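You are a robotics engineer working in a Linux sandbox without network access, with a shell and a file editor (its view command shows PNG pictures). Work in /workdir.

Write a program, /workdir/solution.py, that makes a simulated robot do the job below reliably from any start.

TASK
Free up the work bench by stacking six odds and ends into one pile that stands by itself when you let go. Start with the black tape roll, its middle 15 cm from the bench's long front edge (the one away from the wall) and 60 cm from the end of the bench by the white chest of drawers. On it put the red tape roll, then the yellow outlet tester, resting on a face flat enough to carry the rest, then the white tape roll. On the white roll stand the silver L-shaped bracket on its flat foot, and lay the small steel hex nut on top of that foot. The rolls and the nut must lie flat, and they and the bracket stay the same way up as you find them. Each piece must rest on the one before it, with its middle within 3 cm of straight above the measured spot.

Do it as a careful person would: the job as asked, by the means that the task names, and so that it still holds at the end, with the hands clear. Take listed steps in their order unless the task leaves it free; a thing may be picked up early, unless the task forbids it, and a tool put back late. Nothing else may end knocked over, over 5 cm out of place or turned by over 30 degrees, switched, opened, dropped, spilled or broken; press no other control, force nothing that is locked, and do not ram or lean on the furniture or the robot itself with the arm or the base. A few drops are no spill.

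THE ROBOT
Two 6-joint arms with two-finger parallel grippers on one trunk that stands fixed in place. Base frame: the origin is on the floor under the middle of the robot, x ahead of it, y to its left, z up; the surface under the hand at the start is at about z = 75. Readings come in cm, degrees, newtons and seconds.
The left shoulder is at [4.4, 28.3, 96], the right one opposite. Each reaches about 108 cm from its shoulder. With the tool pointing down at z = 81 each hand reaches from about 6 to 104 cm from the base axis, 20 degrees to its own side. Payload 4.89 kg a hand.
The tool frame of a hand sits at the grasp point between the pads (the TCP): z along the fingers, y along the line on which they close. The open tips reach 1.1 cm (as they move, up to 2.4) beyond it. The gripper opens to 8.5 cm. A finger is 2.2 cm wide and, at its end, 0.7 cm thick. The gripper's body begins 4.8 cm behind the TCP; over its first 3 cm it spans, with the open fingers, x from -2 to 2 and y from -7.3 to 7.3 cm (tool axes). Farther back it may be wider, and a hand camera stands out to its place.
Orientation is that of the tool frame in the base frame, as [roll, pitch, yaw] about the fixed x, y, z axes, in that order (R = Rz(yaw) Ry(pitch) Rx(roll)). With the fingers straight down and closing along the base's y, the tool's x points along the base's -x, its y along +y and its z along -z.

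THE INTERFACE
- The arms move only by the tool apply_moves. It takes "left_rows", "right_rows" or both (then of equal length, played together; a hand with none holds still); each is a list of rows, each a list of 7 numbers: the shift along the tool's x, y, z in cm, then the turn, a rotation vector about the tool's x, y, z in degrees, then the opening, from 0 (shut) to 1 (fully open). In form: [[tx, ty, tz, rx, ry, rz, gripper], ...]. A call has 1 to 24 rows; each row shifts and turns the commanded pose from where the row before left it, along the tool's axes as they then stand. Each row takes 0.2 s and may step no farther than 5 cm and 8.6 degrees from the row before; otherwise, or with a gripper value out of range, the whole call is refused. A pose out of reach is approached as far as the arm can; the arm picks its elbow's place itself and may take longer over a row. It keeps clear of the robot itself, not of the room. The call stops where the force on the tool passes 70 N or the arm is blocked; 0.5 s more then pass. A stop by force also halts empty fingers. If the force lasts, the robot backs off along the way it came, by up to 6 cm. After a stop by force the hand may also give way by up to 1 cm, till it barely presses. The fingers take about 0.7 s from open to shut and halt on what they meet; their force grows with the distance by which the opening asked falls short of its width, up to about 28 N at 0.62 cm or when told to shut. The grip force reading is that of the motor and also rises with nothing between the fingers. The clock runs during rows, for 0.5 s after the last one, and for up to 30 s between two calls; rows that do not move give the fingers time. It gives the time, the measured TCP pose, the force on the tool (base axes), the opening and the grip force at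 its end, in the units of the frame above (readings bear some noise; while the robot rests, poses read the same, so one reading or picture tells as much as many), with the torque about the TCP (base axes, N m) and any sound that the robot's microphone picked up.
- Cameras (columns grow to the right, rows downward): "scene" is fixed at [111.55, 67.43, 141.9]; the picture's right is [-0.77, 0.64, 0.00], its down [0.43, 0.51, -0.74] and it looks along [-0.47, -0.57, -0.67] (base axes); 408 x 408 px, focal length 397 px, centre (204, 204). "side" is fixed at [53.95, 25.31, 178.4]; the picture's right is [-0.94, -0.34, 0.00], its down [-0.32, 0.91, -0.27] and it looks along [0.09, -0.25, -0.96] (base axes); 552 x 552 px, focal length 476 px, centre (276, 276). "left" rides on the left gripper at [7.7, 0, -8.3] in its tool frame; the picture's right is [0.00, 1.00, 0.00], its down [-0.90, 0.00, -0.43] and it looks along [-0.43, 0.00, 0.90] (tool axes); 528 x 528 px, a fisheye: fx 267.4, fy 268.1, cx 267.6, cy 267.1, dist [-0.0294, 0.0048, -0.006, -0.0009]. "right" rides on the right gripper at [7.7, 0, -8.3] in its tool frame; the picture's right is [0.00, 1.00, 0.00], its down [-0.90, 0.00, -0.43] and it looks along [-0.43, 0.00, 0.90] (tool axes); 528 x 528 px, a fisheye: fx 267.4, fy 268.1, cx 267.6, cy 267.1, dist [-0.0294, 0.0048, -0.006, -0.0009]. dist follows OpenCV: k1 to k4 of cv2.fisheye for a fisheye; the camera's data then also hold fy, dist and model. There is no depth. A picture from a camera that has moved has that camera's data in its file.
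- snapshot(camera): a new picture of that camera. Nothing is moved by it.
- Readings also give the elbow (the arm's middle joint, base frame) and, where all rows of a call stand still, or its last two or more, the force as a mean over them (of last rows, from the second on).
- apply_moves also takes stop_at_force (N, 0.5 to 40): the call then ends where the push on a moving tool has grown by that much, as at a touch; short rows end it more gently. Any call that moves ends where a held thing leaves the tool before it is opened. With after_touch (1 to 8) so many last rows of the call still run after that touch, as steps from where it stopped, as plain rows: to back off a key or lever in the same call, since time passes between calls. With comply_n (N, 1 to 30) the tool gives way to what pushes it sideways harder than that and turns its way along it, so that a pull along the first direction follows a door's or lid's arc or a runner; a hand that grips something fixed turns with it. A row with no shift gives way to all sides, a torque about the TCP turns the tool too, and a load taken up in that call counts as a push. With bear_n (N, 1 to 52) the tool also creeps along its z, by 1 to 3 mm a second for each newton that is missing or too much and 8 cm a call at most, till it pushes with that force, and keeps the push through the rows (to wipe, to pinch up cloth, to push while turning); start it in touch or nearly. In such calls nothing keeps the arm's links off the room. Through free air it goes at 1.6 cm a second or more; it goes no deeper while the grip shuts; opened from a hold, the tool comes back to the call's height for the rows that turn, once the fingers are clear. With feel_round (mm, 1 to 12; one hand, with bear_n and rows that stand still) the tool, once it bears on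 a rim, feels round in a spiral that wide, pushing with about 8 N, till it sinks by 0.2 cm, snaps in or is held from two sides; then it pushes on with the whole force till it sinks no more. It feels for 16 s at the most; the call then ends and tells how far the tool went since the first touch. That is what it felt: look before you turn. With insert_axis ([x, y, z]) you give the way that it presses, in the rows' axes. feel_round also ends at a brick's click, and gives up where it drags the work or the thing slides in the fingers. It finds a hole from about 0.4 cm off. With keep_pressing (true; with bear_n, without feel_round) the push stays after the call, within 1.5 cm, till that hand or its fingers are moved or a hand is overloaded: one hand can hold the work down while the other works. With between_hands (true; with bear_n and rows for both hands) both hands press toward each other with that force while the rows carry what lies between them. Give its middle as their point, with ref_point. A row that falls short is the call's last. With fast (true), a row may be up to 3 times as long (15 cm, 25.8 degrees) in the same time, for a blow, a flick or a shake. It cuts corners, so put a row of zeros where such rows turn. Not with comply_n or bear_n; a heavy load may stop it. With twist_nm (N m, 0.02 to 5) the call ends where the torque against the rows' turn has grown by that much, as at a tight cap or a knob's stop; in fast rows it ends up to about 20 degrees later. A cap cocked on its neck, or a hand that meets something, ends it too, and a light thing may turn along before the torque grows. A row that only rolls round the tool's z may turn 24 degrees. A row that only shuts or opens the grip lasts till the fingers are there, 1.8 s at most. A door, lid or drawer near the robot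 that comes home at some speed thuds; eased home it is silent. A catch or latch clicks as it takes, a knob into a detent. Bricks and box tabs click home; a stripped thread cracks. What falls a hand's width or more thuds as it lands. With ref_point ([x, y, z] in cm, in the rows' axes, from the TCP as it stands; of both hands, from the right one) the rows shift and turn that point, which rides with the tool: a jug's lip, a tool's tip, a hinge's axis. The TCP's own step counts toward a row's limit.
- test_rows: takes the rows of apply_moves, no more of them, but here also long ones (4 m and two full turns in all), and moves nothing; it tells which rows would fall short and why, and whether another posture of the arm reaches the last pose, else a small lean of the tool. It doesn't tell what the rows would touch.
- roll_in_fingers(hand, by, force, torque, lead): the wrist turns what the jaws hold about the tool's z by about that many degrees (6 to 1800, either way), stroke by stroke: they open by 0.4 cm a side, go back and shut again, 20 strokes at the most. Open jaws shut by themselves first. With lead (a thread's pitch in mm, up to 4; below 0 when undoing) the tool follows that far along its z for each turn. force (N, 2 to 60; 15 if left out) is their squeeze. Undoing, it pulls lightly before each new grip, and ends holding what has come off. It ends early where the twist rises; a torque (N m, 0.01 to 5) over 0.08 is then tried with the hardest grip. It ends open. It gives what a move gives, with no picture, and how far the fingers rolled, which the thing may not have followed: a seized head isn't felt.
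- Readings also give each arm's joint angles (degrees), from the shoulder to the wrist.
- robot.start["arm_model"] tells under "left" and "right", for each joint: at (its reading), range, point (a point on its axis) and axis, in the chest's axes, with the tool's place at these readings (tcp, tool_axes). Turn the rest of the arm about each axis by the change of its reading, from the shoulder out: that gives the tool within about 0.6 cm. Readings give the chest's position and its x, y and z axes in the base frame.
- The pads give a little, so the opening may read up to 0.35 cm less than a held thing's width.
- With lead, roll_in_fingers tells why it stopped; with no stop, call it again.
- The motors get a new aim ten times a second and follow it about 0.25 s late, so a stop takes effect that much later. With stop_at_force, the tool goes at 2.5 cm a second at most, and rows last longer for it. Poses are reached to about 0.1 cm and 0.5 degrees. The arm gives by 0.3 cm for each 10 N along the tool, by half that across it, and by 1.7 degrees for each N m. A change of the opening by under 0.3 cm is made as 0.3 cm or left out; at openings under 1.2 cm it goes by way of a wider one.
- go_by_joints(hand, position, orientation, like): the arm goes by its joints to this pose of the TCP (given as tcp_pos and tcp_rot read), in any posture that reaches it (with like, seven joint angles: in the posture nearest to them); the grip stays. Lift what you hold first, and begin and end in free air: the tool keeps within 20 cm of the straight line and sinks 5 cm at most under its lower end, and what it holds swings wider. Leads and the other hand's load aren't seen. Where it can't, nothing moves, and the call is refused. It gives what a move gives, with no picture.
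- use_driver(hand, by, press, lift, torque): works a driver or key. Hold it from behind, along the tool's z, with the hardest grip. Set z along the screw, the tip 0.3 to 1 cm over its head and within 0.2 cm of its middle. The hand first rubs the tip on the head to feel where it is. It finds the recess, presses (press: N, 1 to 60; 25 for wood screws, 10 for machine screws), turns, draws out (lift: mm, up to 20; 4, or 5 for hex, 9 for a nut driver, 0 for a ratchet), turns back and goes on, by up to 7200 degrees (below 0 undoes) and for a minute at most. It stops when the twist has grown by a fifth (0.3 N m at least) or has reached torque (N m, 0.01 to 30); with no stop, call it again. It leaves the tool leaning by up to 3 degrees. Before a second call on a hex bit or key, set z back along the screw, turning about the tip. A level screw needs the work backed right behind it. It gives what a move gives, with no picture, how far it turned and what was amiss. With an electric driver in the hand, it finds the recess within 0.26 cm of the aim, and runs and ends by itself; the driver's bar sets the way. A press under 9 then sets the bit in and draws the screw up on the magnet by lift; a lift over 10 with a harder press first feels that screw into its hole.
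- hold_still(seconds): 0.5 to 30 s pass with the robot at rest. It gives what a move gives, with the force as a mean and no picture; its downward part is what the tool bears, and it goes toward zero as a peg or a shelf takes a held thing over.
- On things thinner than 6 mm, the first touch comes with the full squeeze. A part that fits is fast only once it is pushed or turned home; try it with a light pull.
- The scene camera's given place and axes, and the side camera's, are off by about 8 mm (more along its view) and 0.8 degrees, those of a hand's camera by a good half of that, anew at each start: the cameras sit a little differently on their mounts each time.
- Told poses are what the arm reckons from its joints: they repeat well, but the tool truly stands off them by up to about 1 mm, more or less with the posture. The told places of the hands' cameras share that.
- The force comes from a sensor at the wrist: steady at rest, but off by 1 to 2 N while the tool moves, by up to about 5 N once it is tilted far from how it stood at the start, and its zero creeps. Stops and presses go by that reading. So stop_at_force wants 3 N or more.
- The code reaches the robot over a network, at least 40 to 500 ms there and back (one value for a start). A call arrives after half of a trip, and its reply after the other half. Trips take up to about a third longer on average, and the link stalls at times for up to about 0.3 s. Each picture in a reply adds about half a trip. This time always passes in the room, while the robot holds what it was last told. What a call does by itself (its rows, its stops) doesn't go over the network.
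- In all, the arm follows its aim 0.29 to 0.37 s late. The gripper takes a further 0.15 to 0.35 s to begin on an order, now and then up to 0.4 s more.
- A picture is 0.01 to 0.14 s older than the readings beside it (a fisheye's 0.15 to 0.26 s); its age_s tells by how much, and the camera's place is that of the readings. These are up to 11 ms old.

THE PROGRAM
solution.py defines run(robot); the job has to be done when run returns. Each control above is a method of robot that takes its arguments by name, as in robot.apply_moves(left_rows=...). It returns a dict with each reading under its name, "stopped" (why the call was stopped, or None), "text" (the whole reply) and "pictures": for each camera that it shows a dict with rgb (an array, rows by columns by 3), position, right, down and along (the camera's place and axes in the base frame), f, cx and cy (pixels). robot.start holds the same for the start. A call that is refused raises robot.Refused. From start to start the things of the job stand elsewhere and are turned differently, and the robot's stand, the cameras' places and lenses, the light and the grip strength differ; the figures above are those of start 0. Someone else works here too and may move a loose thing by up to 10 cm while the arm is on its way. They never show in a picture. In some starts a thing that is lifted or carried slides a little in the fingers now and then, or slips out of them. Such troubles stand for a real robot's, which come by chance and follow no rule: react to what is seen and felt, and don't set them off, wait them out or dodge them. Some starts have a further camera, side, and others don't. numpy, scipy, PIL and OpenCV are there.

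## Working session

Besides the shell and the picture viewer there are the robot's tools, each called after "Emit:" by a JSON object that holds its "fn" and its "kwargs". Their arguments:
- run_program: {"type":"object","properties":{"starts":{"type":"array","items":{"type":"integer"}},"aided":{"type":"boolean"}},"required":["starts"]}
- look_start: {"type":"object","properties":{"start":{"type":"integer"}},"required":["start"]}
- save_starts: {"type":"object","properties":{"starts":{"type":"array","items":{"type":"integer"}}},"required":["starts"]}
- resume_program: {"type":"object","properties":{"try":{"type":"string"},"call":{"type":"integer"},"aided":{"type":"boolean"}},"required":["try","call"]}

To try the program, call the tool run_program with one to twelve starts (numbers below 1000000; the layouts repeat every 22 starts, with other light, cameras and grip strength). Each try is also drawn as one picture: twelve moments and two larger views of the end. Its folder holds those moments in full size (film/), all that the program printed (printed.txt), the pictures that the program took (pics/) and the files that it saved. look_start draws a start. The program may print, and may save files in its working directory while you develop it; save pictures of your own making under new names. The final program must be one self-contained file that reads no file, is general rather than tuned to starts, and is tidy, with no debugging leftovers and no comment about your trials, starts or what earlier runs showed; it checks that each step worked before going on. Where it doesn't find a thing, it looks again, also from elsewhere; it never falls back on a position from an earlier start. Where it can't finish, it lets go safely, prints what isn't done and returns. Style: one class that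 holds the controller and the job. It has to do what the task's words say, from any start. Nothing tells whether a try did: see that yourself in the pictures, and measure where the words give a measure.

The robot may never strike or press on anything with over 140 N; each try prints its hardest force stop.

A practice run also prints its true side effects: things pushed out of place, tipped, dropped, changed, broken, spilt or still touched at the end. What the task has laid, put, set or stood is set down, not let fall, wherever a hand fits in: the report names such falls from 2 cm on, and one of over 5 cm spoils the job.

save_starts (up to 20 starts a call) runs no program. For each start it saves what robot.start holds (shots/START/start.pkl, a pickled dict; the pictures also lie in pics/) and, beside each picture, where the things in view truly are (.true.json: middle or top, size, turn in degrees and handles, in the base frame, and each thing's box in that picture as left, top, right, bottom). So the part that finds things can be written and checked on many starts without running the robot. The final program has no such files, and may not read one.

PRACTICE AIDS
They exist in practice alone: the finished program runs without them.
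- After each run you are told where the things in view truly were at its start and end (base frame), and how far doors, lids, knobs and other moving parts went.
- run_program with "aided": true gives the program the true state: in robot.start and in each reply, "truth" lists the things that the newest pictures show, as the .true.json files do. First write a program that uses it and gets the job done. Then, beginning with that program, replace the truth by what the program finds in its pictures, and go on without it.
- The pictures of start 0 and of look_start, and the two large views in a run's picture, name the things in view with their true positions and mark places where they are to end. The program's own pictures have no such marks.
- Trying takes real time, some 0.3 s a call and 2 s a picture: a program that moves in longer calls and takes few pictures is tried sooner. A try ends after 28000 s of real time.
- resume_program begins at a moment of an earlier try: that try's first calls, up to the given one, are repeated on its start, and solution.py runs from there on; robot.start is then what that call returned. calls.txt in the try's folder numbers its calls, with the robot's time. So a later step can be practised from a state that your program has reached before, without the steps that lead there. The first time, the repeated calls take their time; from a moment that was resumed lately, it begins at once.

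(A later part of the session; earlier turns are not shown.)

```bash
cd /workdir; mkdir -p dev view; cat > dev/common.py <<'E'
import pickle, json, glob, numpy as np, cv2
def load(i): return pickle.load(open(f'/workdir/shots/{i}/start.pkl','rb'))
def truth(i):
    out={}
    for f in glob.glob(f'/workdir/shots/{i}/pics/*.true.json'):
        for t in json.load(open(f))['things']:
            out[(t['name'],tuple(t.get('centre',t.get('top'))))]=t
    return list(out.values())
def save(name,img): cv2.imwrite(f'/workdir/view/{name}.png',np.ascontiguousarray(img[...,::-1]) if img.ndim==3 else img)
E
cd dev; python3 -c "
from common import *
for i in range(40):
    s=load(i);T=truth(i)
    print(i,s['left_tcp_pos'],s['right_tcp_pos'],s['left_tcp_rot'],s['chest position'],{c:(p['position'].round(0).tolist(),p['rgb'].shape[0],p['f']) for c,p in s['pictures'].items() if c in('scene','side')})
    if i<24:
      for t in sorted(T,key=lambda t:t['name']):
        if t['name'] in('insulating tape','bench top','outlet tester','angle bracket','nut'): print('    ',t['name'],t.get('centre',t.get('top')),t['size'],t['yaw'],t.get('tilt'))
"
python3 -c "
from common import *
for c in ['scene','side']:
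  for k in range(2):
    ims=[cv2.resize(load(i)['pictures'][c]['rgb'],(480,480)) for i in range(12*k,12*k+12)]
    save(f'{c}{k}',np.vstack([np.hstack(ims[r*4:r*4+4]) for r in range(3)]))
"
```

```text
0 [51.01, 23.26, 104.19] [65.8, -24.02, 106.62] [-180.0, 0.0, -179.9] [-0.0, 0.01, 96.0] {'scene': ([112.0, 67.0, 142.0], 408, 397.0), 'side': ([54.0, 25.0, 178.0], 552, 476.3)}
     angle bracket [83.6, 22.2, 78.0] [6.0, 4.0, 6.0] 99.0 0
     bench top [113.1, 12.7, 75.0] [170.0, 69.0] -135.0 None
     insulating tape [60.2, -17.6, 75.9] [6.2, 6.2, 1.9] 153.0 0
     insulating tape [61.2, -4.7, 75.9] [6.2, 6.2, 1.9] -6.0 0
     insulating tape [51.8, -10.8, 75.9] [6.2, 6.2, 1.9] -38.0 0
     nut [95.9, 38.2, 75.4] [1.9, 1.6, 0.8] 134.0 0
     outlet tester [74.2, -10.5, 76.3] [3.2, 2.7, 7.2] -135.0 90
1 [57.9, 35.3, 103.03] [65.09, -22.88, 102.24] [-180.0, 0.0, 180.0] [0.01, 0.01, 95.99] {'scene': ([124.0, 49.0, 138.0], 408, 442.4), 'side': ([30.0, 22.0, 174.0], 552, 494.5)}
     angle bracket [90.9, 29.0, 78.0] [6.0, 4.0, 6.0] -150.0 0
     bench top [106.1, 12.7, 75.0] [170.0, 69.0] -135.0 None
     insulating tape [52.8, -13.6, 75.9] [6.2, 6.2, 1.9] -51.0 0
     insulating tape [56.3, -2.8, 75.9] [6.2, 6.2, 1.9] -12.0 0
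     insulating tape [44.3, -8.9, 75.9] [6.2, 6.2, 1.9] 92.0 0
     nut [74.6, 25.7, 75.4] [1.9, 1.6, 0.8] 46.0 0
     outlet tester [67.1, -10.5, 76.3] [3.2, 2.7, 7.2] -135.0 90
2 [52.49, 19.85, 104.12] [51.8, -21.48, 105.96] [-180.0, 0.0, -179.9] [-0.01, -0.02, 95.99] {'scene': ([128.0, 25.0, 139.0], 408, 500.7), 'side': ([88.0, -9.0, 170.0], 552, 593.0)}
     angle bracket [84.7, 25.6, 78.0] [6.0, 4.0, 6.0] 79.0 0
     bench top [113.1, 12.7, 75.0] [170.0, 69.0] -135.0 None
     insulating tape [68.2, -24.1, 75.9] [6.2, 6.2, 1.9] -34.0 0
     insulating tape [61.9, -3.5, 75.9] [6.2, 6.2, 1.9] 79.0 0
     insulating tape [57.1, -14.0, 75.9] [6.2, 6.2, 1.9] 95.0 0
     nut [76.1, 24.2, 75.4] [1.9, 1.6, 0.8] 56.0 0
     outlet tester [74.2, -10.6, 76.3] [3.2, 2.7, 7.2] -135.0 90
3 [64.39, 33.53, 105.71] [70.27, -35.94, 98.9] [-179.9, 0.0, -180.0] [0.0, 0.0, 96.01] {'scene': ([125.0, 47.0, 134.0], 408, 432.2), 'side': ([110.0, -2.0, 205.0], 552, 716.5)}
     angle bracket [98.9, 17.2, 78.0] [6.0, 4.0, 6.0] 142.0 0
     bench top [109.6, 9.2, 75.0] [170.0, 69.0] -135.0 None
     insulating tape [65.7, -28.2, 75.9] [6.2, 6.2, 1.9] 57.0 0
     insulating tape [62.3, -2.9, 75.9] [6.2, 6.2, 1.9] 15.0 0
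     insulating tape [52.3, -12.6, 75.9] [6.2, 6.2, 1.9] 62.0 0
     nut [95.0, 23.0, 75.4] [1.9, 1.6, 0.8] -47.0 0
     outlet tester [70.7, -14.1, 76.3] [3.2, 2.7, 7.2] -135.0 90
4 [51.75, 21.48, 106.44] [56.4, -28.58, 109.59] [-180.0, 0.0, 180.0] [-0.0, -0.02, 96.0] {'scene': ([129.0, -11.0, 141.0], 408, 419.9), 'side': ([47.0, 7.0, 177.0], 552, 510.5)}
     angle bracket [94.6, 10.2, 78.0] [6.0, 4.0, 6.0] 174.0 0
     bench top [106.1, 5.7, 75.0] [170.0, 69.0] -135.0 None
     insulating tape [54.7, -25.7, 75.9] [6.2, 6.2, 1.9] -42.0 0
     insulating tape [55.2, -8.0, 75.9] [6.2, 6.2, 1.9] 21.0 0
     insulating tape [50.3, -17.5, 75.9] [6.2, 6.2, 1.9] 51.0 0
     nut [85.5, 25.8, 75.4] [1.9, 1.6, 0.8] -51.0 0
     outlet tester [67.1, -17.6, 76.3] [3.2, 2.7, 7.2] -135.0 90
5 [61.3, 32.47, 108.61] [53.2, -17.64, 101.18] [180.0, 0.0, -180.0] [-0.0, 0.0, 95.99] {'scene': ([129.0, 31.0, 143.0], 408, 431.5), 'side': ([70.0, -0.0, 181.0], 552, 635.1)}
     angle bracket [87.8, 8.9, 78.0] [6.0, 4.0, 6.0] -71.0 0
     bench top [109.6, 9.2, 75.0] [170.0, 69.0] -135.0 None
     insulating tape [55.4, -19.6, 75.9] [6.2, 6.2, 1.9] -144.0 0
     insulating tape [58.1, -4.2, 75.9] [6.2, 6.2, 1.9] 13.0 0
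     insulating tape [45.3, -12.7, 75.9] [6.2, 6.2, 1.9] 18.0 0
     nut [90.5, 28.6, 75.4] [1.9, 1.6, 0.8] 18.0 0
     outlet tester [70.7, -14.1, 76.3] [3.2, 2.7, 7.2] -135.0 90
6 [61.99, 18.03, 107.92] [68.16, -29.68, 101.61] [180.0, 0.1, -179.9] [0.01, 0.0, 96.01] {'scene': ([130.0, 32.0, 181.0], 408, 560.5), 'side': ([79.0, -6.0, 173.0], 552, 618.1)}
     angle bracket [85.3, 13.3, 78.0] [6.0, 4.0, 6.0] 75.0 0
     bench top [109.6, 9.2, 75.0] [170.0, 69.0] -135.0 None
     insulating tape [61.0, -25.3, 75.9] [6.2, 6.2, 1.9] 163.0 0
     insulating tape [57.6, -6.4, 75.9] [6.2, 6.2, 1.9] 155.0 0
     insulating tape [50.9, -16.7, 75.9] [6.2, 6.2, 1.9] 136.0 0
     nut [74.8, 14.2, 75.4] [1.9, 1.6, 0.8] 130.0 0
     outlet tester [70.7, -14.1, 76.3] [3.2, 2.7, 7.2] -135.0 90
7 [54.35, 27.85, 106.2] [51.86, -21.28, 107.56] [180.0, 0.1, -179.9] [0.0, -0.01, 95.99] {'scene': ([109.0, 44.0, 141.0], 408, 430.3), 'side': ([83.0, -2.0, 171.0], 552, 546.0)}
     angle bracket [81.3, 13.4, 78.0] [6.0, 4.0, 6.0] -53.0 0
     bench top [109.6, 9.2, 75.0] [170.0, 69.0] -135.0 None
     insulating tape [59.8, -23.5, 75.9] [6.2, 6.2, 1.9] 68.0 0
     insulating tape [59.0, -0.8, 75.9] [6.2, 6.2, 1.9] 40.0 0
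     insulating tape [49.2, -10.9, 75.9] [6.2, 6.2, 1.9] -70.0 0
     nut [92.8, 9.7, 75.4] [1.9, 1.6, 0.8] 110.0 0
     outlet tester [70.7, -14.1, 76.3] [3.2, 2.7, 7.2] -135.0 90
8 [66.17, 27.14, 101.32] [53.4, -17.06, 100.47] [180.0, 0.0, -180.0] [-0.02, 0.01, 95.99] {'scene': ([123.0, -25.0, 160.0], 408, 410.5), 'side': ([52.0, 7.0, 178.0], 552, 599.2)}
     angle bracket [100.9, 35.0, 78.0] [6.0, 4.0, 6.0] -39.0 0
     bench top [116.7, 9.2, 75.0] [170.0, 69.0] -135.0 None
     insulating tape [63.8, -17.1, 75.9] [6.2, 6.2, 1.9] -123.0 0
     insulating tape [66.3, -0.1, 75.9] [6.2, 6.2, 1.9] 80.0 0
     insulating tape [57.1, -9.1, 75.9] [6.2, 6.2, 1.9] 158.0 0
     nut [90.2, 23.8, 75.4] [1.9, 1.6, 0.8] 156.0 0
     outlet tester [77.7, -14.1, 76.3] [3.2, 2.7, 7.2] -135.0 90
9 [71.73, 31.47, 100.2] [54.97, -11.12, 107.08] [-180.0, 0.0, -180.0] [0.02, -0.0, 96.01] {'scene': ([153.0, 61.0, 167.0], 408, 560.5), 'side': ([87.0, 25.0, 179.0], 552, 452.6)}
     angle bracket [102.1, 29.6, 78.0] [6.0, 4.0, 6.0] -167.0 0
     bench top [109.6, 16.3, 75.0] [170.0, 69.0] -135.0 None
     insulating tape [59.2, -13.4, 75.9] [6.2, 6.2, 1.9] 118.0 0
     insulating tape [54.6, 2.0, 75.9] [6.2, 6.2, 1.9] 39.0 0
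     insulating tape [49.5, -5.6, 75.9] [6.2, 6.2, 1.9] -135.0 0
     nut [89.9, 25.9, 75.4] [1.9, 1.6, 0.8] 40.0 0
     outlet tester [70.7, -7.0, 76.3] [3.2, 2.7, 7.2] -135.0 90
10 [67.6, 27.19, 104.62] [51.55, -21.96, 106.92] [180.0, 0.0, -179.9] [-0.01, 0.0, 96.01] {'scene': ([132.0, -4.0, 143.0], 408, 436.8), 'side': ([76.0, 4.0, 177.0], 552, 635.7)}
     angle bracket [67.9, 16.3, 78.0] [6.0, 4.0, 6.0] 35.0 0
     bench top [106.1, 12.7, 75.0] [170.0, 69.0] -135.0 None
     insulating tape [58.0, -21.2, 75.9] [6.2, 6.2, 1.9] 65.0 0
     insulating tape [53.4, -2.9, 75.9] [6.2, 6.2, 1.9] 122.0 0
     insulating tape [46.9, -11.0, 75.9] [6.2, 6.2, 1.9] 124.0 0
     nut [81.3, 35.4, 75.4] [1.9, 1.6, 0.8] 160.0 0
     outlet tester [67.1, -10.6, 76.3] [3.2, 2.7, 7.2] -135.0 90
11 [67.42, 23.06, 103.77] [53.28, -17.27, 103.89] [180.0, 0.2, 180.0] [0.01, 0.0, 96.0] {'scene': ([136.0, 32.0, 137.0], 408, 448.2), 'side': ([66.0, 13.0, 180.0], 552, 511.4)}
     angle bracket [99.3, 20.9, 78.0] [6.0, 4.0, 6.0] 105.0 0
     bench top [109.6, 9.2, 75.0] [170.0, 69.0] -135.0 None
     insulating tape [55.8, -20.2, 75.9] [6.2, 6.2, 1.9] -88.0 0
     insulating tape [58.2, -1.3, 75.9] [6.2, 6.2, 1.9] 24.0 0
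     insulating tape [47.7, -11.0, 75.9] [6.2, 6.2, 1.9] 102.0 0
     nut [91.9, 5.2, 75.4] [1.9, 1.6, 0.8] 87.0 0
     outlet tester [70.7, -14.1, 76.3] [3.2, 2.7, 7.2] -135.0 90
12 [52.41, 30.98, 109.45] [71.43, -29.77, 99.57] [180.0, 0.1, 180.0] [-0.01, -0.0, 96.0] {'scene': ([135.0, 28.0, 156.0], 408, 408.9), 'side': ([92.0, -8.0, 181.0], 552, 471.5)}
     angle bracket [100.2, 40.1, 78.0] [6.0, 4.0, 6.0] 114.0 0
     bench top [113.1, 12.7, 75.0] [170.0, 69.0] -135.0 None
     insulating tape [69.3, -22.9, 75.9] [6.2, 6.2, 1.9] 42.0 0
     insulating tape [59.6, -4.0, 75.9] [6.2, 6.2, 1.9] 33.0 0
     insulating tape [53.6, -10.6, 75.9] [6.2, 6.2, 1.9] -37.0 0
     nut [75.8, 21.2, 75.4] [1.9, 1.6, 0.8] 50.0 0
     outlet tester [74.2, -10.6, 76.3] [3.2, 2.7, 7.2] -135.0 90
13 [52.24, 20.09, 104.5] [62.26, -19.9, 105.49] [180.0, -0.1, 179.9] [0.01, 0.02, 95.99] {'scene': ([147.0, 80.0, 149.0], 408, 560.5), 'side': ([41.0, -1.0, 175.0], 552, 570.3)}
     angle bracket [103.0, 25.8, 78.0] [6.0, 4.0, 6.0] 9.0 0
     bench top [109.6, 9.2, 75.0] [170.0, 69.0] -135.0 None
     insulating tape [63.6, -26.9, 75.9] [6.2, 6.2, 1.9] 175.0 0
     insulating tape [61.0, -2.5, 75.9] [6.2, 6.2, 1.9] -53.0 0
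     insulating tape [53.2, -10.8, 75.9] [6.2, 6.2, 1.9] -164.0 0
     nut [92.6, 9.8, 75.4] [1.9, 1.6, 0.8] 7.0 0
     outlet tester [70.7, -14.1, 76.3] [3.2, 2.7, 7.2] -135.0 90
14 [52.65, 19.13, 105.59] [70.81, -34.53, 99.01] [-179.9, 0.1, 180.0] [-0.02, 0.02, 95.98] {'scene': ([147.0, 16.0, 154.0], 408, 408.8), 'side': ([81.0, 39.0, 182.0], 552, 458.4)}
     angle bracket [100.4, 37.2, 78.0] [6.0, 4.0, 6.0] 85.0 0
     bench top [109.6, 9.2, 75.0] [170.0, 69.0] -135.0 None
     insulating tape [57.0, -21.6, 75.9] [6.2, 6.2, 1.9] 82.0 0
     insulating tape [61.4, -3.8, 75.9] [6.2, 6.2, 1.9] 61.0 0
     insulating tape [46.7, -14.2, 75.9] [6.2, 6.2, 1.9] 70.0 0
     nut [87.9, 13.8, 75.4] [1.9, 1.6, 0.8] 26.0 0
     outlet tester [70.7, -14.1, 76.3] [3.2, 2.7, 7.2] -135.0 90
15 [54.81, 11.92, 107.46] [59.72, -36.51, 102.94] [-180.0, 0.0, 179.9] [0.01, 0.0, 95.99] {'scene': ([108.0, 11.0, 162.0], 408, 427.7), 'side': ([43.0, -13.0, 177.0], 552, 498.2)}
     angle bracket [79.8, 17.3, 78.0] [6.0, 4.0, 6.0] 27.0 0
     bench top [106.1, 5.7, 75.0] [170.0, 69.0] -135.0 None
     insulating tape [61.7, -33.8, 75.9] [6.2, 6.2, 1.9] 15.0 0
     insulating tape [54.4, -10.7, 75.9] [6.2, 6.2, 1.9] -100.0 0
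     insulating tape [43.9, -21.0, 75.9] [6.2, 6.2, 1.9] 89.0 0
     nut [80.9, -5.5, 75.4] [1.9, 1.6, 0.8] -124.0 0
     outlet tester [67.1, -17.6, 76.3] [3.2, 2.7, 7.2] -135.0 90
16 [66.25, 28.0, 103.12] [59.4, -24.68, 104.98] [-180.0, 0.0, 180.0] [-0.01, 0.01, 96.01] {'scene': ([142.0, 8.0, 141.0], 408, 442.2), 'side': ([83.0, 20.0, 176.0], 552, 480.3)}
     angle bracket [83.2, 23.5, 78.0] [6.0, 4.0, 6.0] -167.0 0
     bench top [113.1, 12.7, 75.0] [170.0, 69.0] -135.0 None
     insulating tape [66.8, -24.3, 75.9] [6.2, 6.2, 1.9] -97.0 0
     insulating tape [61.9, -3.2, 75.9] [6.2, 6.2, 1.9] 86.0 0
     insulating tape [53.0, -11.0, 75.9] [6.2, 6.2, 1.9] -6.0 0
     nut [88.2, 35.7, 75.4] [1.9, 1.6, 0.8] -42.0 0
     outlet tester [74.2, -10.5, 76.3] [3.2, 2.7, 7.2] -135.0 90
17 [57.31, 32.36, 108.04] [52.28, -20.21, 103.57] [-180.0, 0.0, -180.0] [0.02, -0.01, 96.0] {'scene': ([113.0, -18.0, 157.0], 408, 427.1), 'side': ([37.0, 33.0, 207.0], 552, 668.8)}
     angle bracket [94.0, 22.0, 78.0] [6.0, 4.0, 6.0] -86.0 0
     bench top [109.6, 9.2, 75.0] [170.0, 69.0] -135.0 None
     insulating tape [56.1, -20.4, 75.9] [6.2, 6.2, 1.9] 111.0 0
     insulating tape [57.5, -8.8, 75.9] [6.2, 6.2, 1.9] 42.0 0
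     insulating tape [49.5, -12.7, 75.9] [6.2, 6.2, 1.9] -135.0 0
     nut [86.0, 31.0, 75.4] [1.9, 1.6, 0.8] -147.0 0
     outlet tester [70.7, -14.1, 76.3] [3.2, 2.7, 7.2] -135.0 90
18 [53.47, 16.76, 107.05] [52.12, -30.09, 99.34] [180.0, 0.1, -179.9] [-0.0, -0.02, 95.99] {'scene': ([117.0, 62.0, 134.0], 408, 492.0), 'side': ([90.0, -14.0, 177.0], 552, 565.8)}
     angle bracket [104.4, 16.1, 78.0] [6.0, 4.0, 6.0] -49.0 0
     bench top [113.1, 5.7, 75.0] [170.0, 69.0] -135.0 None
     insulating tape [67.3, -29.0, 75.9] [6.2, 6.2, 1.9] -124.0 0
     insulating tape [60.2, -7.2, 75.9] [6.2, 6.2, 1.9] -25.0 0
     insulating tape [51.0, -15.1, 75.9] [6.2, 6.2, 1.9] -135.0 0
     nut [81.4, 12.1, 75.4] [1.9, 1.6, 0.8] -63.0 0
     outlet tester [74.2, -17.6, 76.3] [3.2, 2.7, 7.2] -135.0 90
19 [57.94, 33.7, 108.43] [53.48, -16.66, 105.98] [180.0, 0.0, -179.9] [-0.01, -0.0, 95.98] {'scene': ([137.0, 87.0, 166.0], 408, 560.5), 'side': ([53.0, 34.0, 182.0], 552, 434.0)}
     angle bracket [104.1, 32.5, 78.0] [6.0, 4.0, 6.0] -122.0 0
     bench top [106.1, 12.7, 75.0] [170.0, 69.0] -135.0 None
     insulating tape [57.0, -20.2, 75.9] [6.2, 6.2, 1.9] -35.0 0
     insulating tape [54.2, -4.4, 75.9] [6.2, 6.2, 1.9] 136.0 0
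     insulating tape [46.0, -9.2, 75.9] [6.2, 6.2, 1.9] -135.0 0
     nut [85.3, 33.2, 75.4] [1.9, 1.6, 0.8] 35.0 0
     outlet tester [67.1, -10.6, 76.3] [3.2, 2.7, 7.2] -135.0 90
20 [50.13, 25.06, 109.51] [61.24, -15.11, 105.84] [-180.0, 0.0, -179.9] [0.0, -0.01, 96.02] {'scene': ([128.0, 14.0, 155.0], 408, 472.1), 'side': ([61.0, 26.0, 180.0], 552, 576.3)}
     angle bracket [93.6, 33.8, 78.0] [6.0, 4.0, 6.0] 34.0 0
     bench top [113.1, 12.7, 75.0] [170.0, 69.0] -135.0 None
     insulating tape [59.7, -15.0, 75.9] [6.2, 6.2, 1.9] -129.0 0
     insulating tape [62.9, 0.7, 75.9] [6.2, 6.2, 1.9] -135.0 0
     insulating tape [50.1, -7.8, 75.9] [6.2, 6.2, 1.9] 51.0 0
     nut [80.4, 17.2, 75.4] [1.9, 1.6, 0.8] 84.0 0
     outlet tester [74.2, -10.5, 76.3] [3.2, 2.7, 7.2] -135.0 90
21 [54.38, 13.64, 101.18] [51.98, -29.69, 100.96] [180.0, 0.0, -180.0] [-0.0, 0.01, 95.98] {'scene': ([123.0, 25.0, 183.0], 408, 560.5), 'side': ([65.0, -3.0, 173.0], 552, 500.0)}
     angle bracket [89.0, 2.1, 78.0] [6.0, 4.0, 6.0] -138.0 0
     bench top [106.1, 5.7, 75.0] [170.0, 69.0] -135.0 None
     insulating tape [55.6, -23.5, 75.9] [6.2, 6.2, 1.9] -96.0 0
     insulating tape [56.9, -5.4, 75.9] [6.2, 6.2, 1.9] -152.0 0
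     insulating tape [45.0, -13.2, 75.9] [6.2, 6.2, 1.9] 66.0 0
     nut [78.4, -6.7, 75.4] [1.9, 1.6, 0.8] 93.0 0
     outlet tester [67.1, -17.6, 76.3] [3.2, 2.7, 7.2] -135.0 90
22 [54.47, 27.12, 108.58] [53.77, -16.0, 104.28] [180.0, 0.0, 180.0] [0.01, -0.0, 96.0] {'scene': ([132.0, 12.0, 154.0], 408, 463.1), 'side': ([61.0, 15.0, 181.0], 552, 505.0)}
     angle bracket [83.6, 22.2, 78.0] [6.0, 4.0, 6.0] 99.0 0
     bench top [113.1, 12.7, 75.0] [170.0, 69.0] -135.0 None
     insulating tape [60.2, -17.6, 75.9] [6.2, 6.2, 1.9] 153.0 0
     insulating tape [61.2, -4.7, 75.9] [6.2, 6.2, 1.9] -6.0 0
     insulating tape [51.8, -10.8, 75.9] [6.2, 6.2, 1.9] -38.0 0
     nut [95.9, 38.2, 75.4] [1.9, 1.6, 0.8] 134.0 0
     outlet tester [74.2, -10.6, 76.3] [3.2, 2.7, 7.2] -135.0 90
23 [57.27, 33.47, 105.35] [62.72, -14.73, 100.11] [180.0, 0.0, 180.0] [0.0, -0.01, 96.01] {'scene': ([136.0, 6.0, 138.0], 408, 498.1), 'side': ([28.0, 13.0, 174.0], 552, 586.5)}
     angle bracket [90.9, 29.0, 78.0] [6.0, 4.0, 6.0] -150.0 0
     bench top [106.1, 12.7, 75.0] [170.0, 69.0] -135.0 None
     insulating tape [52.8, -13.6, 75.9] [6.2, 6.2, 1.9] -51.0 0
     insulating tape [56.3, -2.8, 75.9] [6.2, 6.2, 1.9] -12.0 0
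     insulating tape [44.3, -8.9, 75.9] [6.2, 6.2, 1.9] 92.0 0
     nut [74.6, 25.7, 75.4] [1.9, 1.6, 0.8] 46.0 0
     outlet tester [67.1, -10.5, 76.3] [3.2, 2.7, 7.2] -135.0 90
24 [67.65, 24.66, 102.32] [64.96, -27.02, 104.15] [-180.0, 0.0, 180.0] [-0.01, -0.0, 95.99] {'scene': ([37.0, -68.0, 131.0], 408, 531.6), 'side': ([63.0, 8.0, 174.0], 552, 465.4)}
25 [52.97, 18.38, 98.83] [61.02, -23.9, 101.11] [180.0, 0.0, -180.0] [0.01, -0.01, 95.99] {'scene': ([133.0, 6.0, 145.0], 408, 442.5), 'side': ([77.0, 0.0, 177.0], 552, 450.1)}
26 [56.22, 24.73, 108.14] [66.88, -33.53, 103.73] [180.0, 0.0, 180.0] [-0.0, -0.0, 95.99] {'scene': ([94.0, 44.0, 156.0], 408, 381.6), 'side': ([52.0, -12.0, 176.0], 552, 554.4)}
27 [55.8, 24.73, 104.31] [65.63, -23.19, 102.51] [180.0, 0.0, 180.0] [0.0, 0.0, 96.0] {'scene': ([129.0, -0.0, 151.0], 408, 478.4), 'side': ([52.0, 35.0, 174.0], 552, 530.4)}
28 [53.65, 16.22, 108.94] [56.25, -30.98, 98.69] [-180.0, 0.0, -180.0] [-0.02, 0.02, 95.99] {'scene': ([123.0, 23.0, 139.0], 408, 480.1), 'side': ([76.0, -15.0, 172.0], 552, 603.0)}
29 [52.97, 18.31, 107.78] [57.1, -27.49, 99.69] [-180.0, 0.0, -180.0] [0.01, 0.01, 95.99] {'scene': ([129.0, 5.0, 136.0], 408, 436.5), 'side': ([76.0, -11.0, 172.0], 552, 598.2)}
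30 [59.34, 29.7, 100.84] [69.18, -23.81, 103.27] [-180.0, 0.0, -180.0] [-0.0, 0.0, 96.02] {'scene': ([105.0, 52.0, 161.0], 408, 360.6), 'side': ([93.0, 0.0, 213.0], 552, 743.4)}
31 [54.09, 32.36, 100.87] [59.88, -15.34, 107.85] [180.0, 0.0, 180.0] [0.01, 0.01, 96.0] {'scene': ([100.0, 77.0, 142.0], 408, 464.5), 'side': ([92.0, -1.0, 176.0], 552, 551.6)}
32 [54.45, 31.36, 104.34] [64.71, -20.02, 105.51] [180.0, 0.0, 180.0] [-0.0, -0.02, 96.01] {'scene': ([105.0, 47.0, 150.0], 408, 388.1), 'side': ([62.0, -1.0, 177.0], 552, 510.8)}
33 [54.67, 26.89, 104.42] [59.35, -32.11, 103.94] [180.0, 0.0, -180.0] [0.02, 0.0, 96.01] {'scene': ([120.0, 4.0, 160.0], 408, 385.9), 'side': ([23.0, 21.0, 207.0], 552, 758.3)}
34 [49.77, 25.74, 109.56] [52.13, -20.84, 100.1] [-179.9, 0.0, -180.0] [0.01, -0.0, 95.99] {'scene': ([88.0, -51.0, 159.0], 408, 353.6), 'side': ([100.0, 28.0, 178.0], 552, 455.5)}
35 [53.58, 16.55, 107.62] [57.71, -23.89, 109.13] [-180.0, 0.0, 180.0] [0.0, -0.01, 96.0] {'scene': ([99.0, 62.0, 152.0], 408, 391.6), 'side': ([90.0, -1.0, 179.0], 552, 538.9)}
36 [68.35, 31.61, 104.95] [52.06, -20.85, 107.38] [-180.0, -0.1, 180.0] [-0.0, -0.0, 95.99] {'scene': ([158.0, 43.0, 180.0], 408, 549.4), 'side': ([99.0, 15.0, 183.0], 552, 477.2)}
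37 [52.53, 19.65, 104.67] [69.11, -38.64, 105.81] [180.0, 0.0, -179.9] [-0.01, -0.0, 95.98] {'scene': ([131.0, 10.0, 140.0], 408, 436.9), 'side': ([80.0, -7.0, 177.0], 552, 551.7)}
38 [68.35, 29.76, 100.7] [63.01, -23.89, 101.31] [-180.0, 0.0, -179.9] [0.0, 0.0, 96.01] {'scene': ([132.0, 57.0, 182.0], 408, 548.5), 'side': ([81.0, -8.0, 178.0], 552, 523.6)}
39 [62.33, 34.44, 106.73] [52.44, -19.92, 106.62] [-180.0, 0.0, 180.0] [0.01, 0.0, 96.02] {'scene': ([118.0, -18.0, 153.0], 408, 429.3), 'side': ([50.0, 13.0, 176.0], 552, 471.9)}
```

View /workdir/view/scene0.png

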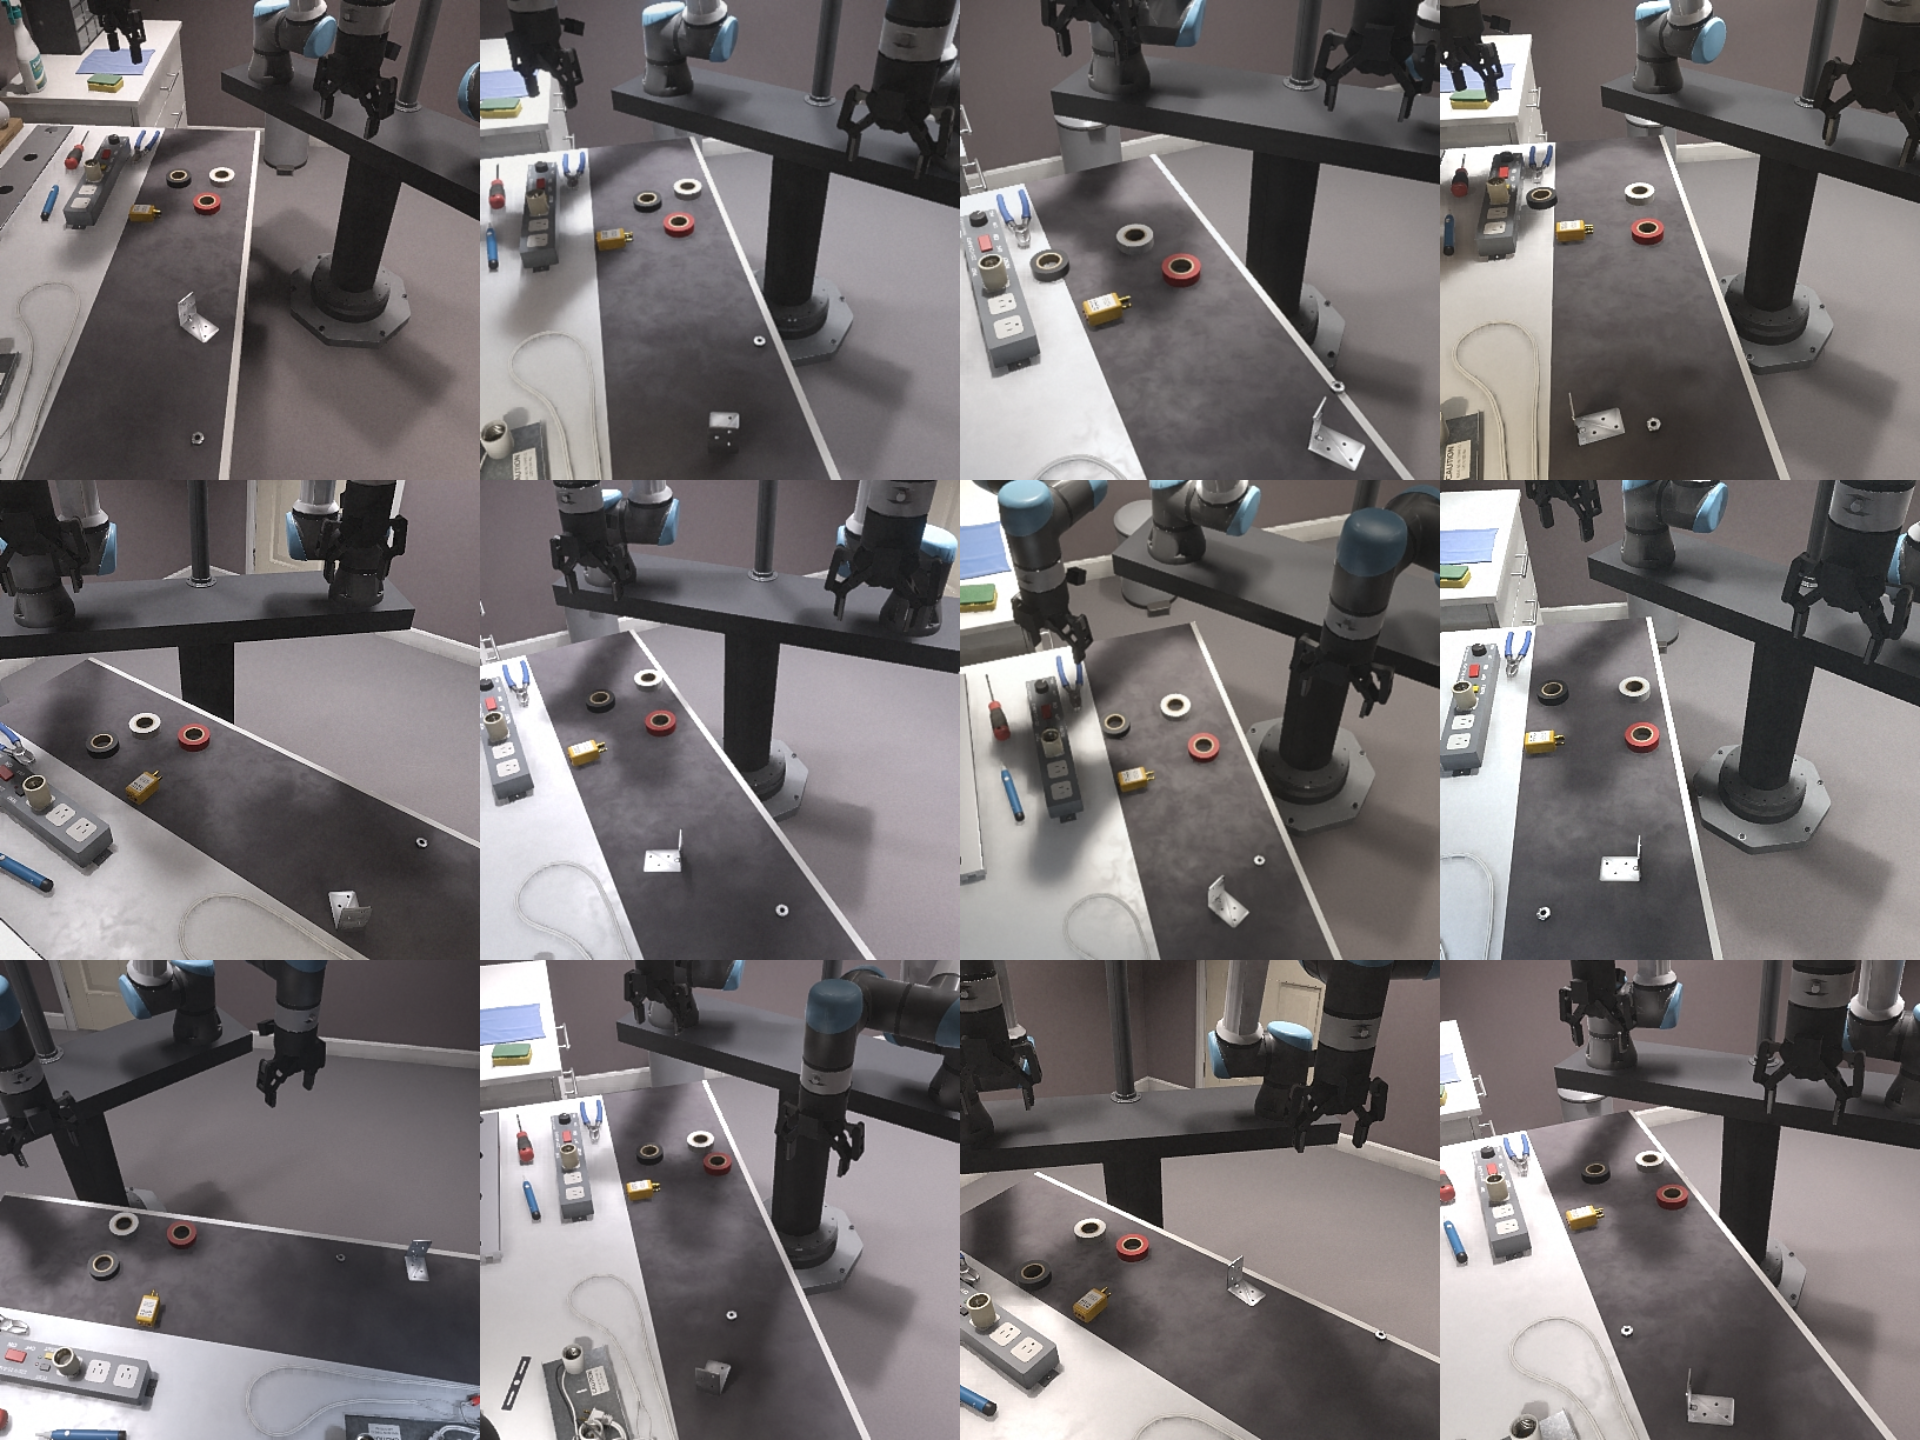

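View /workdir/view/side0.png

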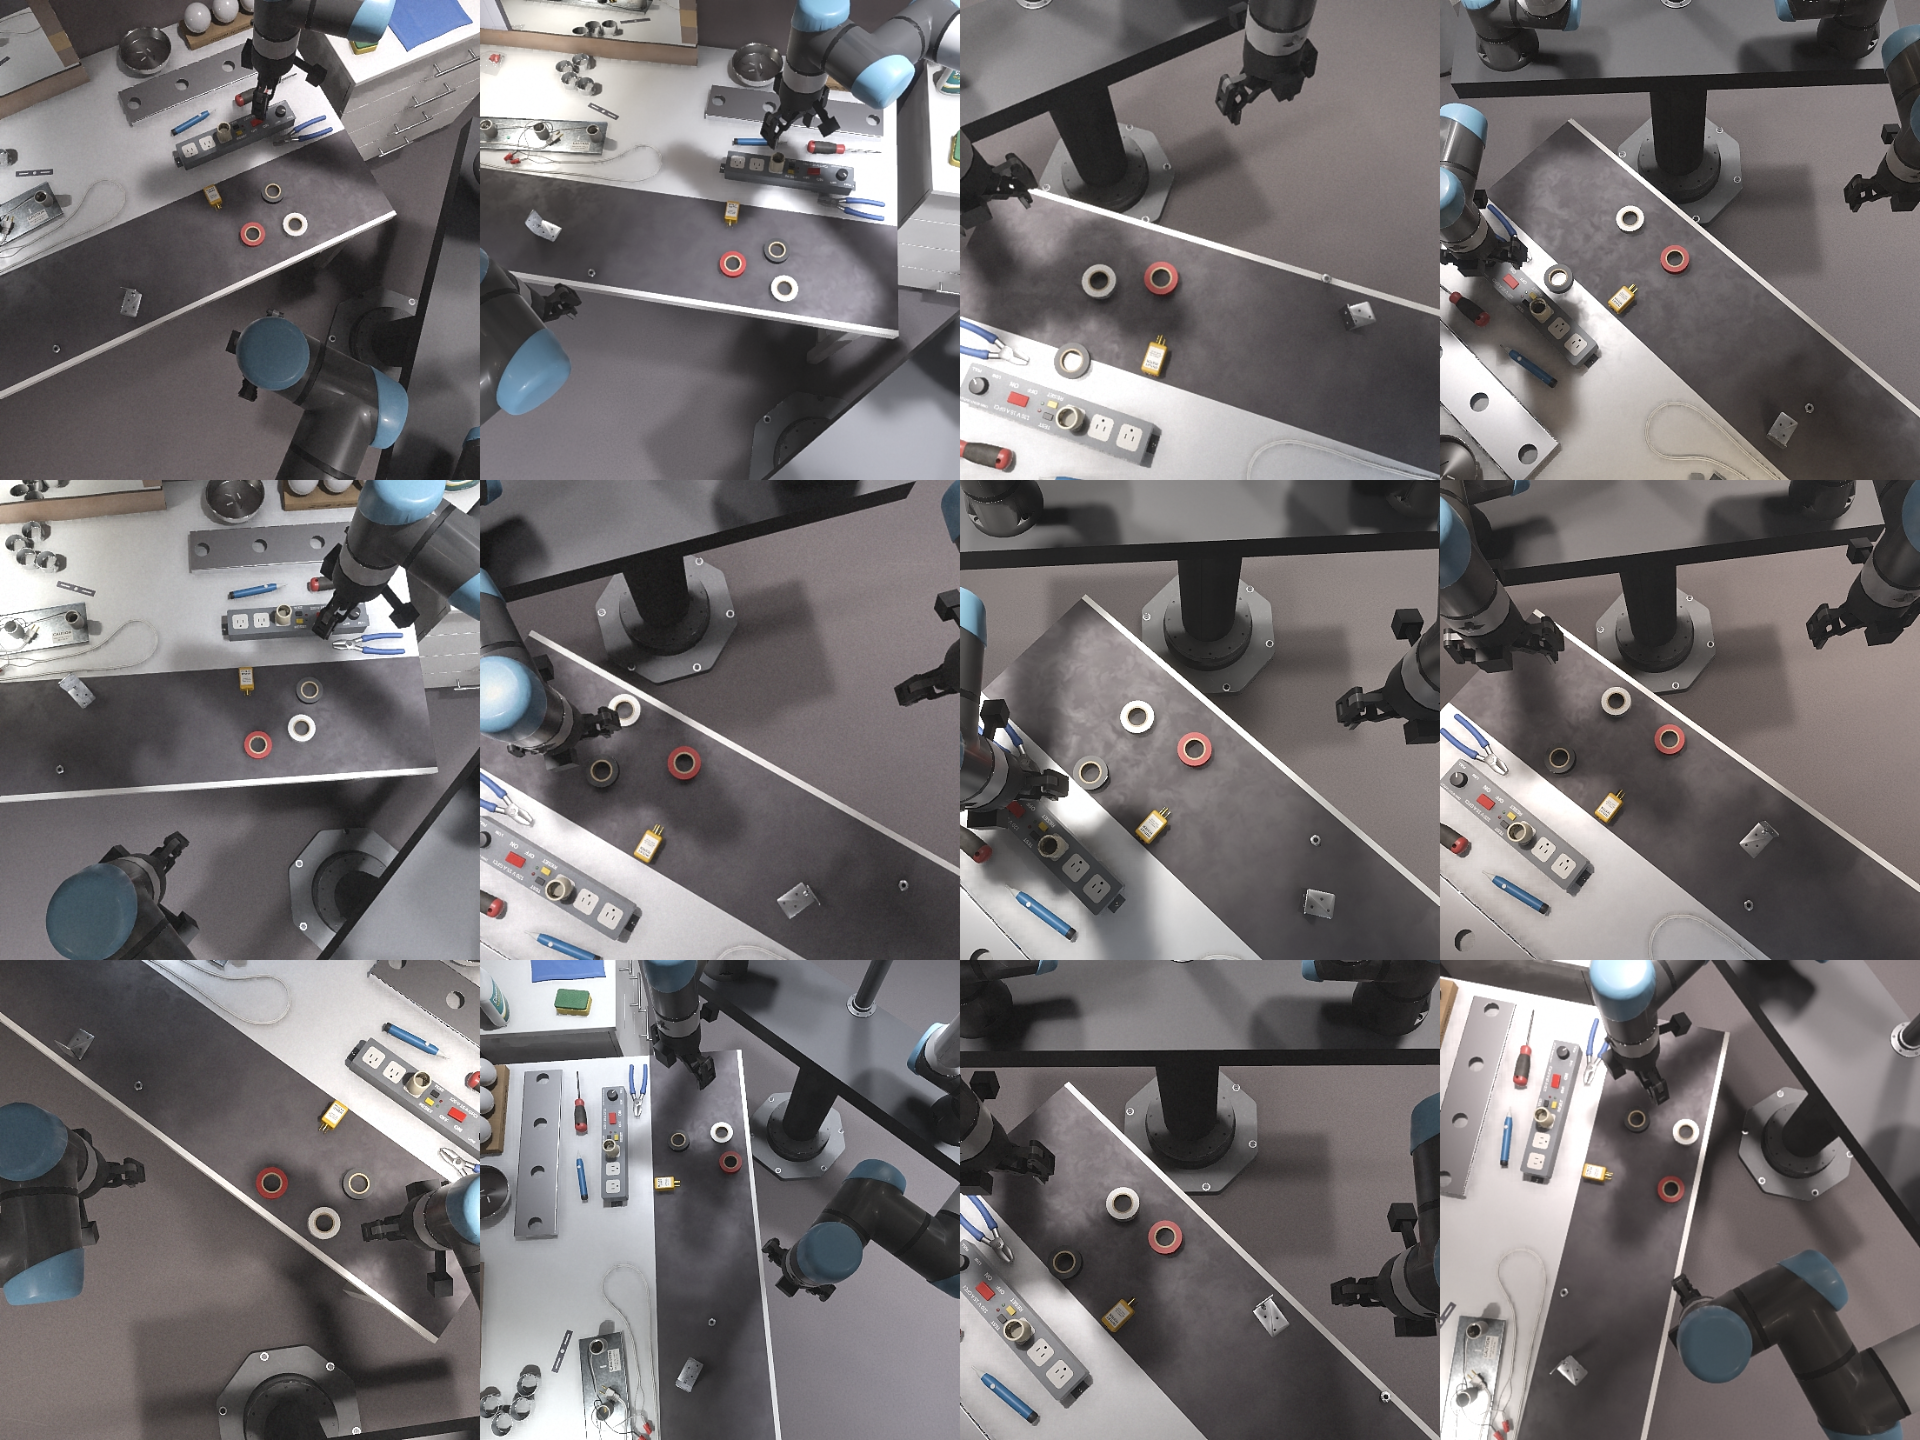

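```bash
cd /workdir; cat > dev/explore1.py <<'E'
import numpy as np, pickle, time
from scipy.spatial.transform import Rotation as Rot
def pose(r,h): return np.array(r[h+'_tcp_pos'],float), Rot.from_euler('xyz',r[h+'_tcp_rot'],degrees=True).as_matrix()
def down(yaw,tilt=0):
    return Rot.from_euler('z',yaw,degrees=True).as_matrix()@np.diag([-1.,1,-1])@Rot.from_euler('y',tilt,degrees=True).as_matrix()
class C:
    def __init__(s,robot): s.robot=robot; s.r=robot.start; s.g={'left':1,'right':1}; s.log=[]
    def go(s,h,p,R,step=4.0,g=None,**kw):
        if g is not None: s.g[h]=g
        p0,R0=pose(s.r,h); p=np.array(p,float)
        rv=Rot.from_matrix(R0.T@R).as_rotvec(degrees=True)
        n=int(max(1,np.ceil(np.linalg.norm(p-p0)/step),np.ceil(np.linalg.norm(rv)/8)))
        rows=[];Rc=R0
        for i in range(n):
            rows.append([*map(float,Rc.T@(p-p0)/n),*map(float,rv/n),s.g[h]]); Rc=Rc@Rot.from_rotvec(rv/n,degrees=True).as_matrix()
        for i in range(0,n,24):
            t=time.time()
            s.r=s.robot.apply_moves(**{h+'_rows':rows[i:i+24]},**kw)
        p1,R1=pose(s.r,h)
        print(h,'->',p,'err',(p1-p).round(2),Rot.from_matrix(R.T@R1).as_rotvec(degrees=True).round(2),s.r['stopped'],list(s.r['pictures']),'t',s.r['t'],round(time.time()-t,1),s.r[h+'_joint angles'])
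    def snap(s,h,tag):
        t=time.time()
        r=s.robot.snapshot(camera=h); print(tag,list(r),round(time.time()-t,1))
        s.log.append((tag,h,{k:v for k,v in s.r.items() if k not in('pictures',)},r['pictures'][h]))
def run(robot):
    c=C(robot)
    c.go('right',[62,-10,100],down(0)); print(c.r['text']); c.snap('right','a')
    c.go('right',[62,-10,100],down(60)); c.snap('right','b')
    c.go('right',[62,-10,100],down(-60)); c.snap('right','c')
    c.go('right',[45,-20,100],down(0)); c.snap('right','corner')
    c.go('right',[74.2,-10.5,84],down(45)); c.snap('right','tester')
    c.go('right',[74.2,-10.5,84],down(-45)); c.snap('right','tester2')
    c.go('right',[73,-3,82],down(-45,-35)); c.snap('right','tester3')
    c.go('right',[61.2,-4.7,82],down(0)); c.snap('right','red')
    c.go('right',[60.2,-17.6,82],down(0)); c.snap('right','black')
    c.go('right',[60,-35,105],down(0))
    c.go('left',[85,25,100],down(0)); c.snap('left','l0')
    c.go('left',[83.6,22.2,87],down(0)); c.snap('left','br')
    c.go('left',[83.6,22.2,87],down(90)); c.snap('left','br2')
    c.go('left',[83.6,22.2,87],down(-70)); c.snap('left','br3')
    c.go('left',[95.9,38.2,87],down(0)); 
    c.go('left',[95.9,38.2,81],down(0)); c.snap('left','nut')
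    c.go('left',[88,32,81],down(0),g=0)
    c.go('left',[88,32,76],down(0),step=0.5,stop_at_force=4); print(c.r['text']); c.snap('left','touch')
    c.go('left',[88,32,90],down(0))
    pickle.dump(c.log,open('log.pkl','wb'))
E
cp dev/explore1.py solution.py
```

```text
(no output)
```

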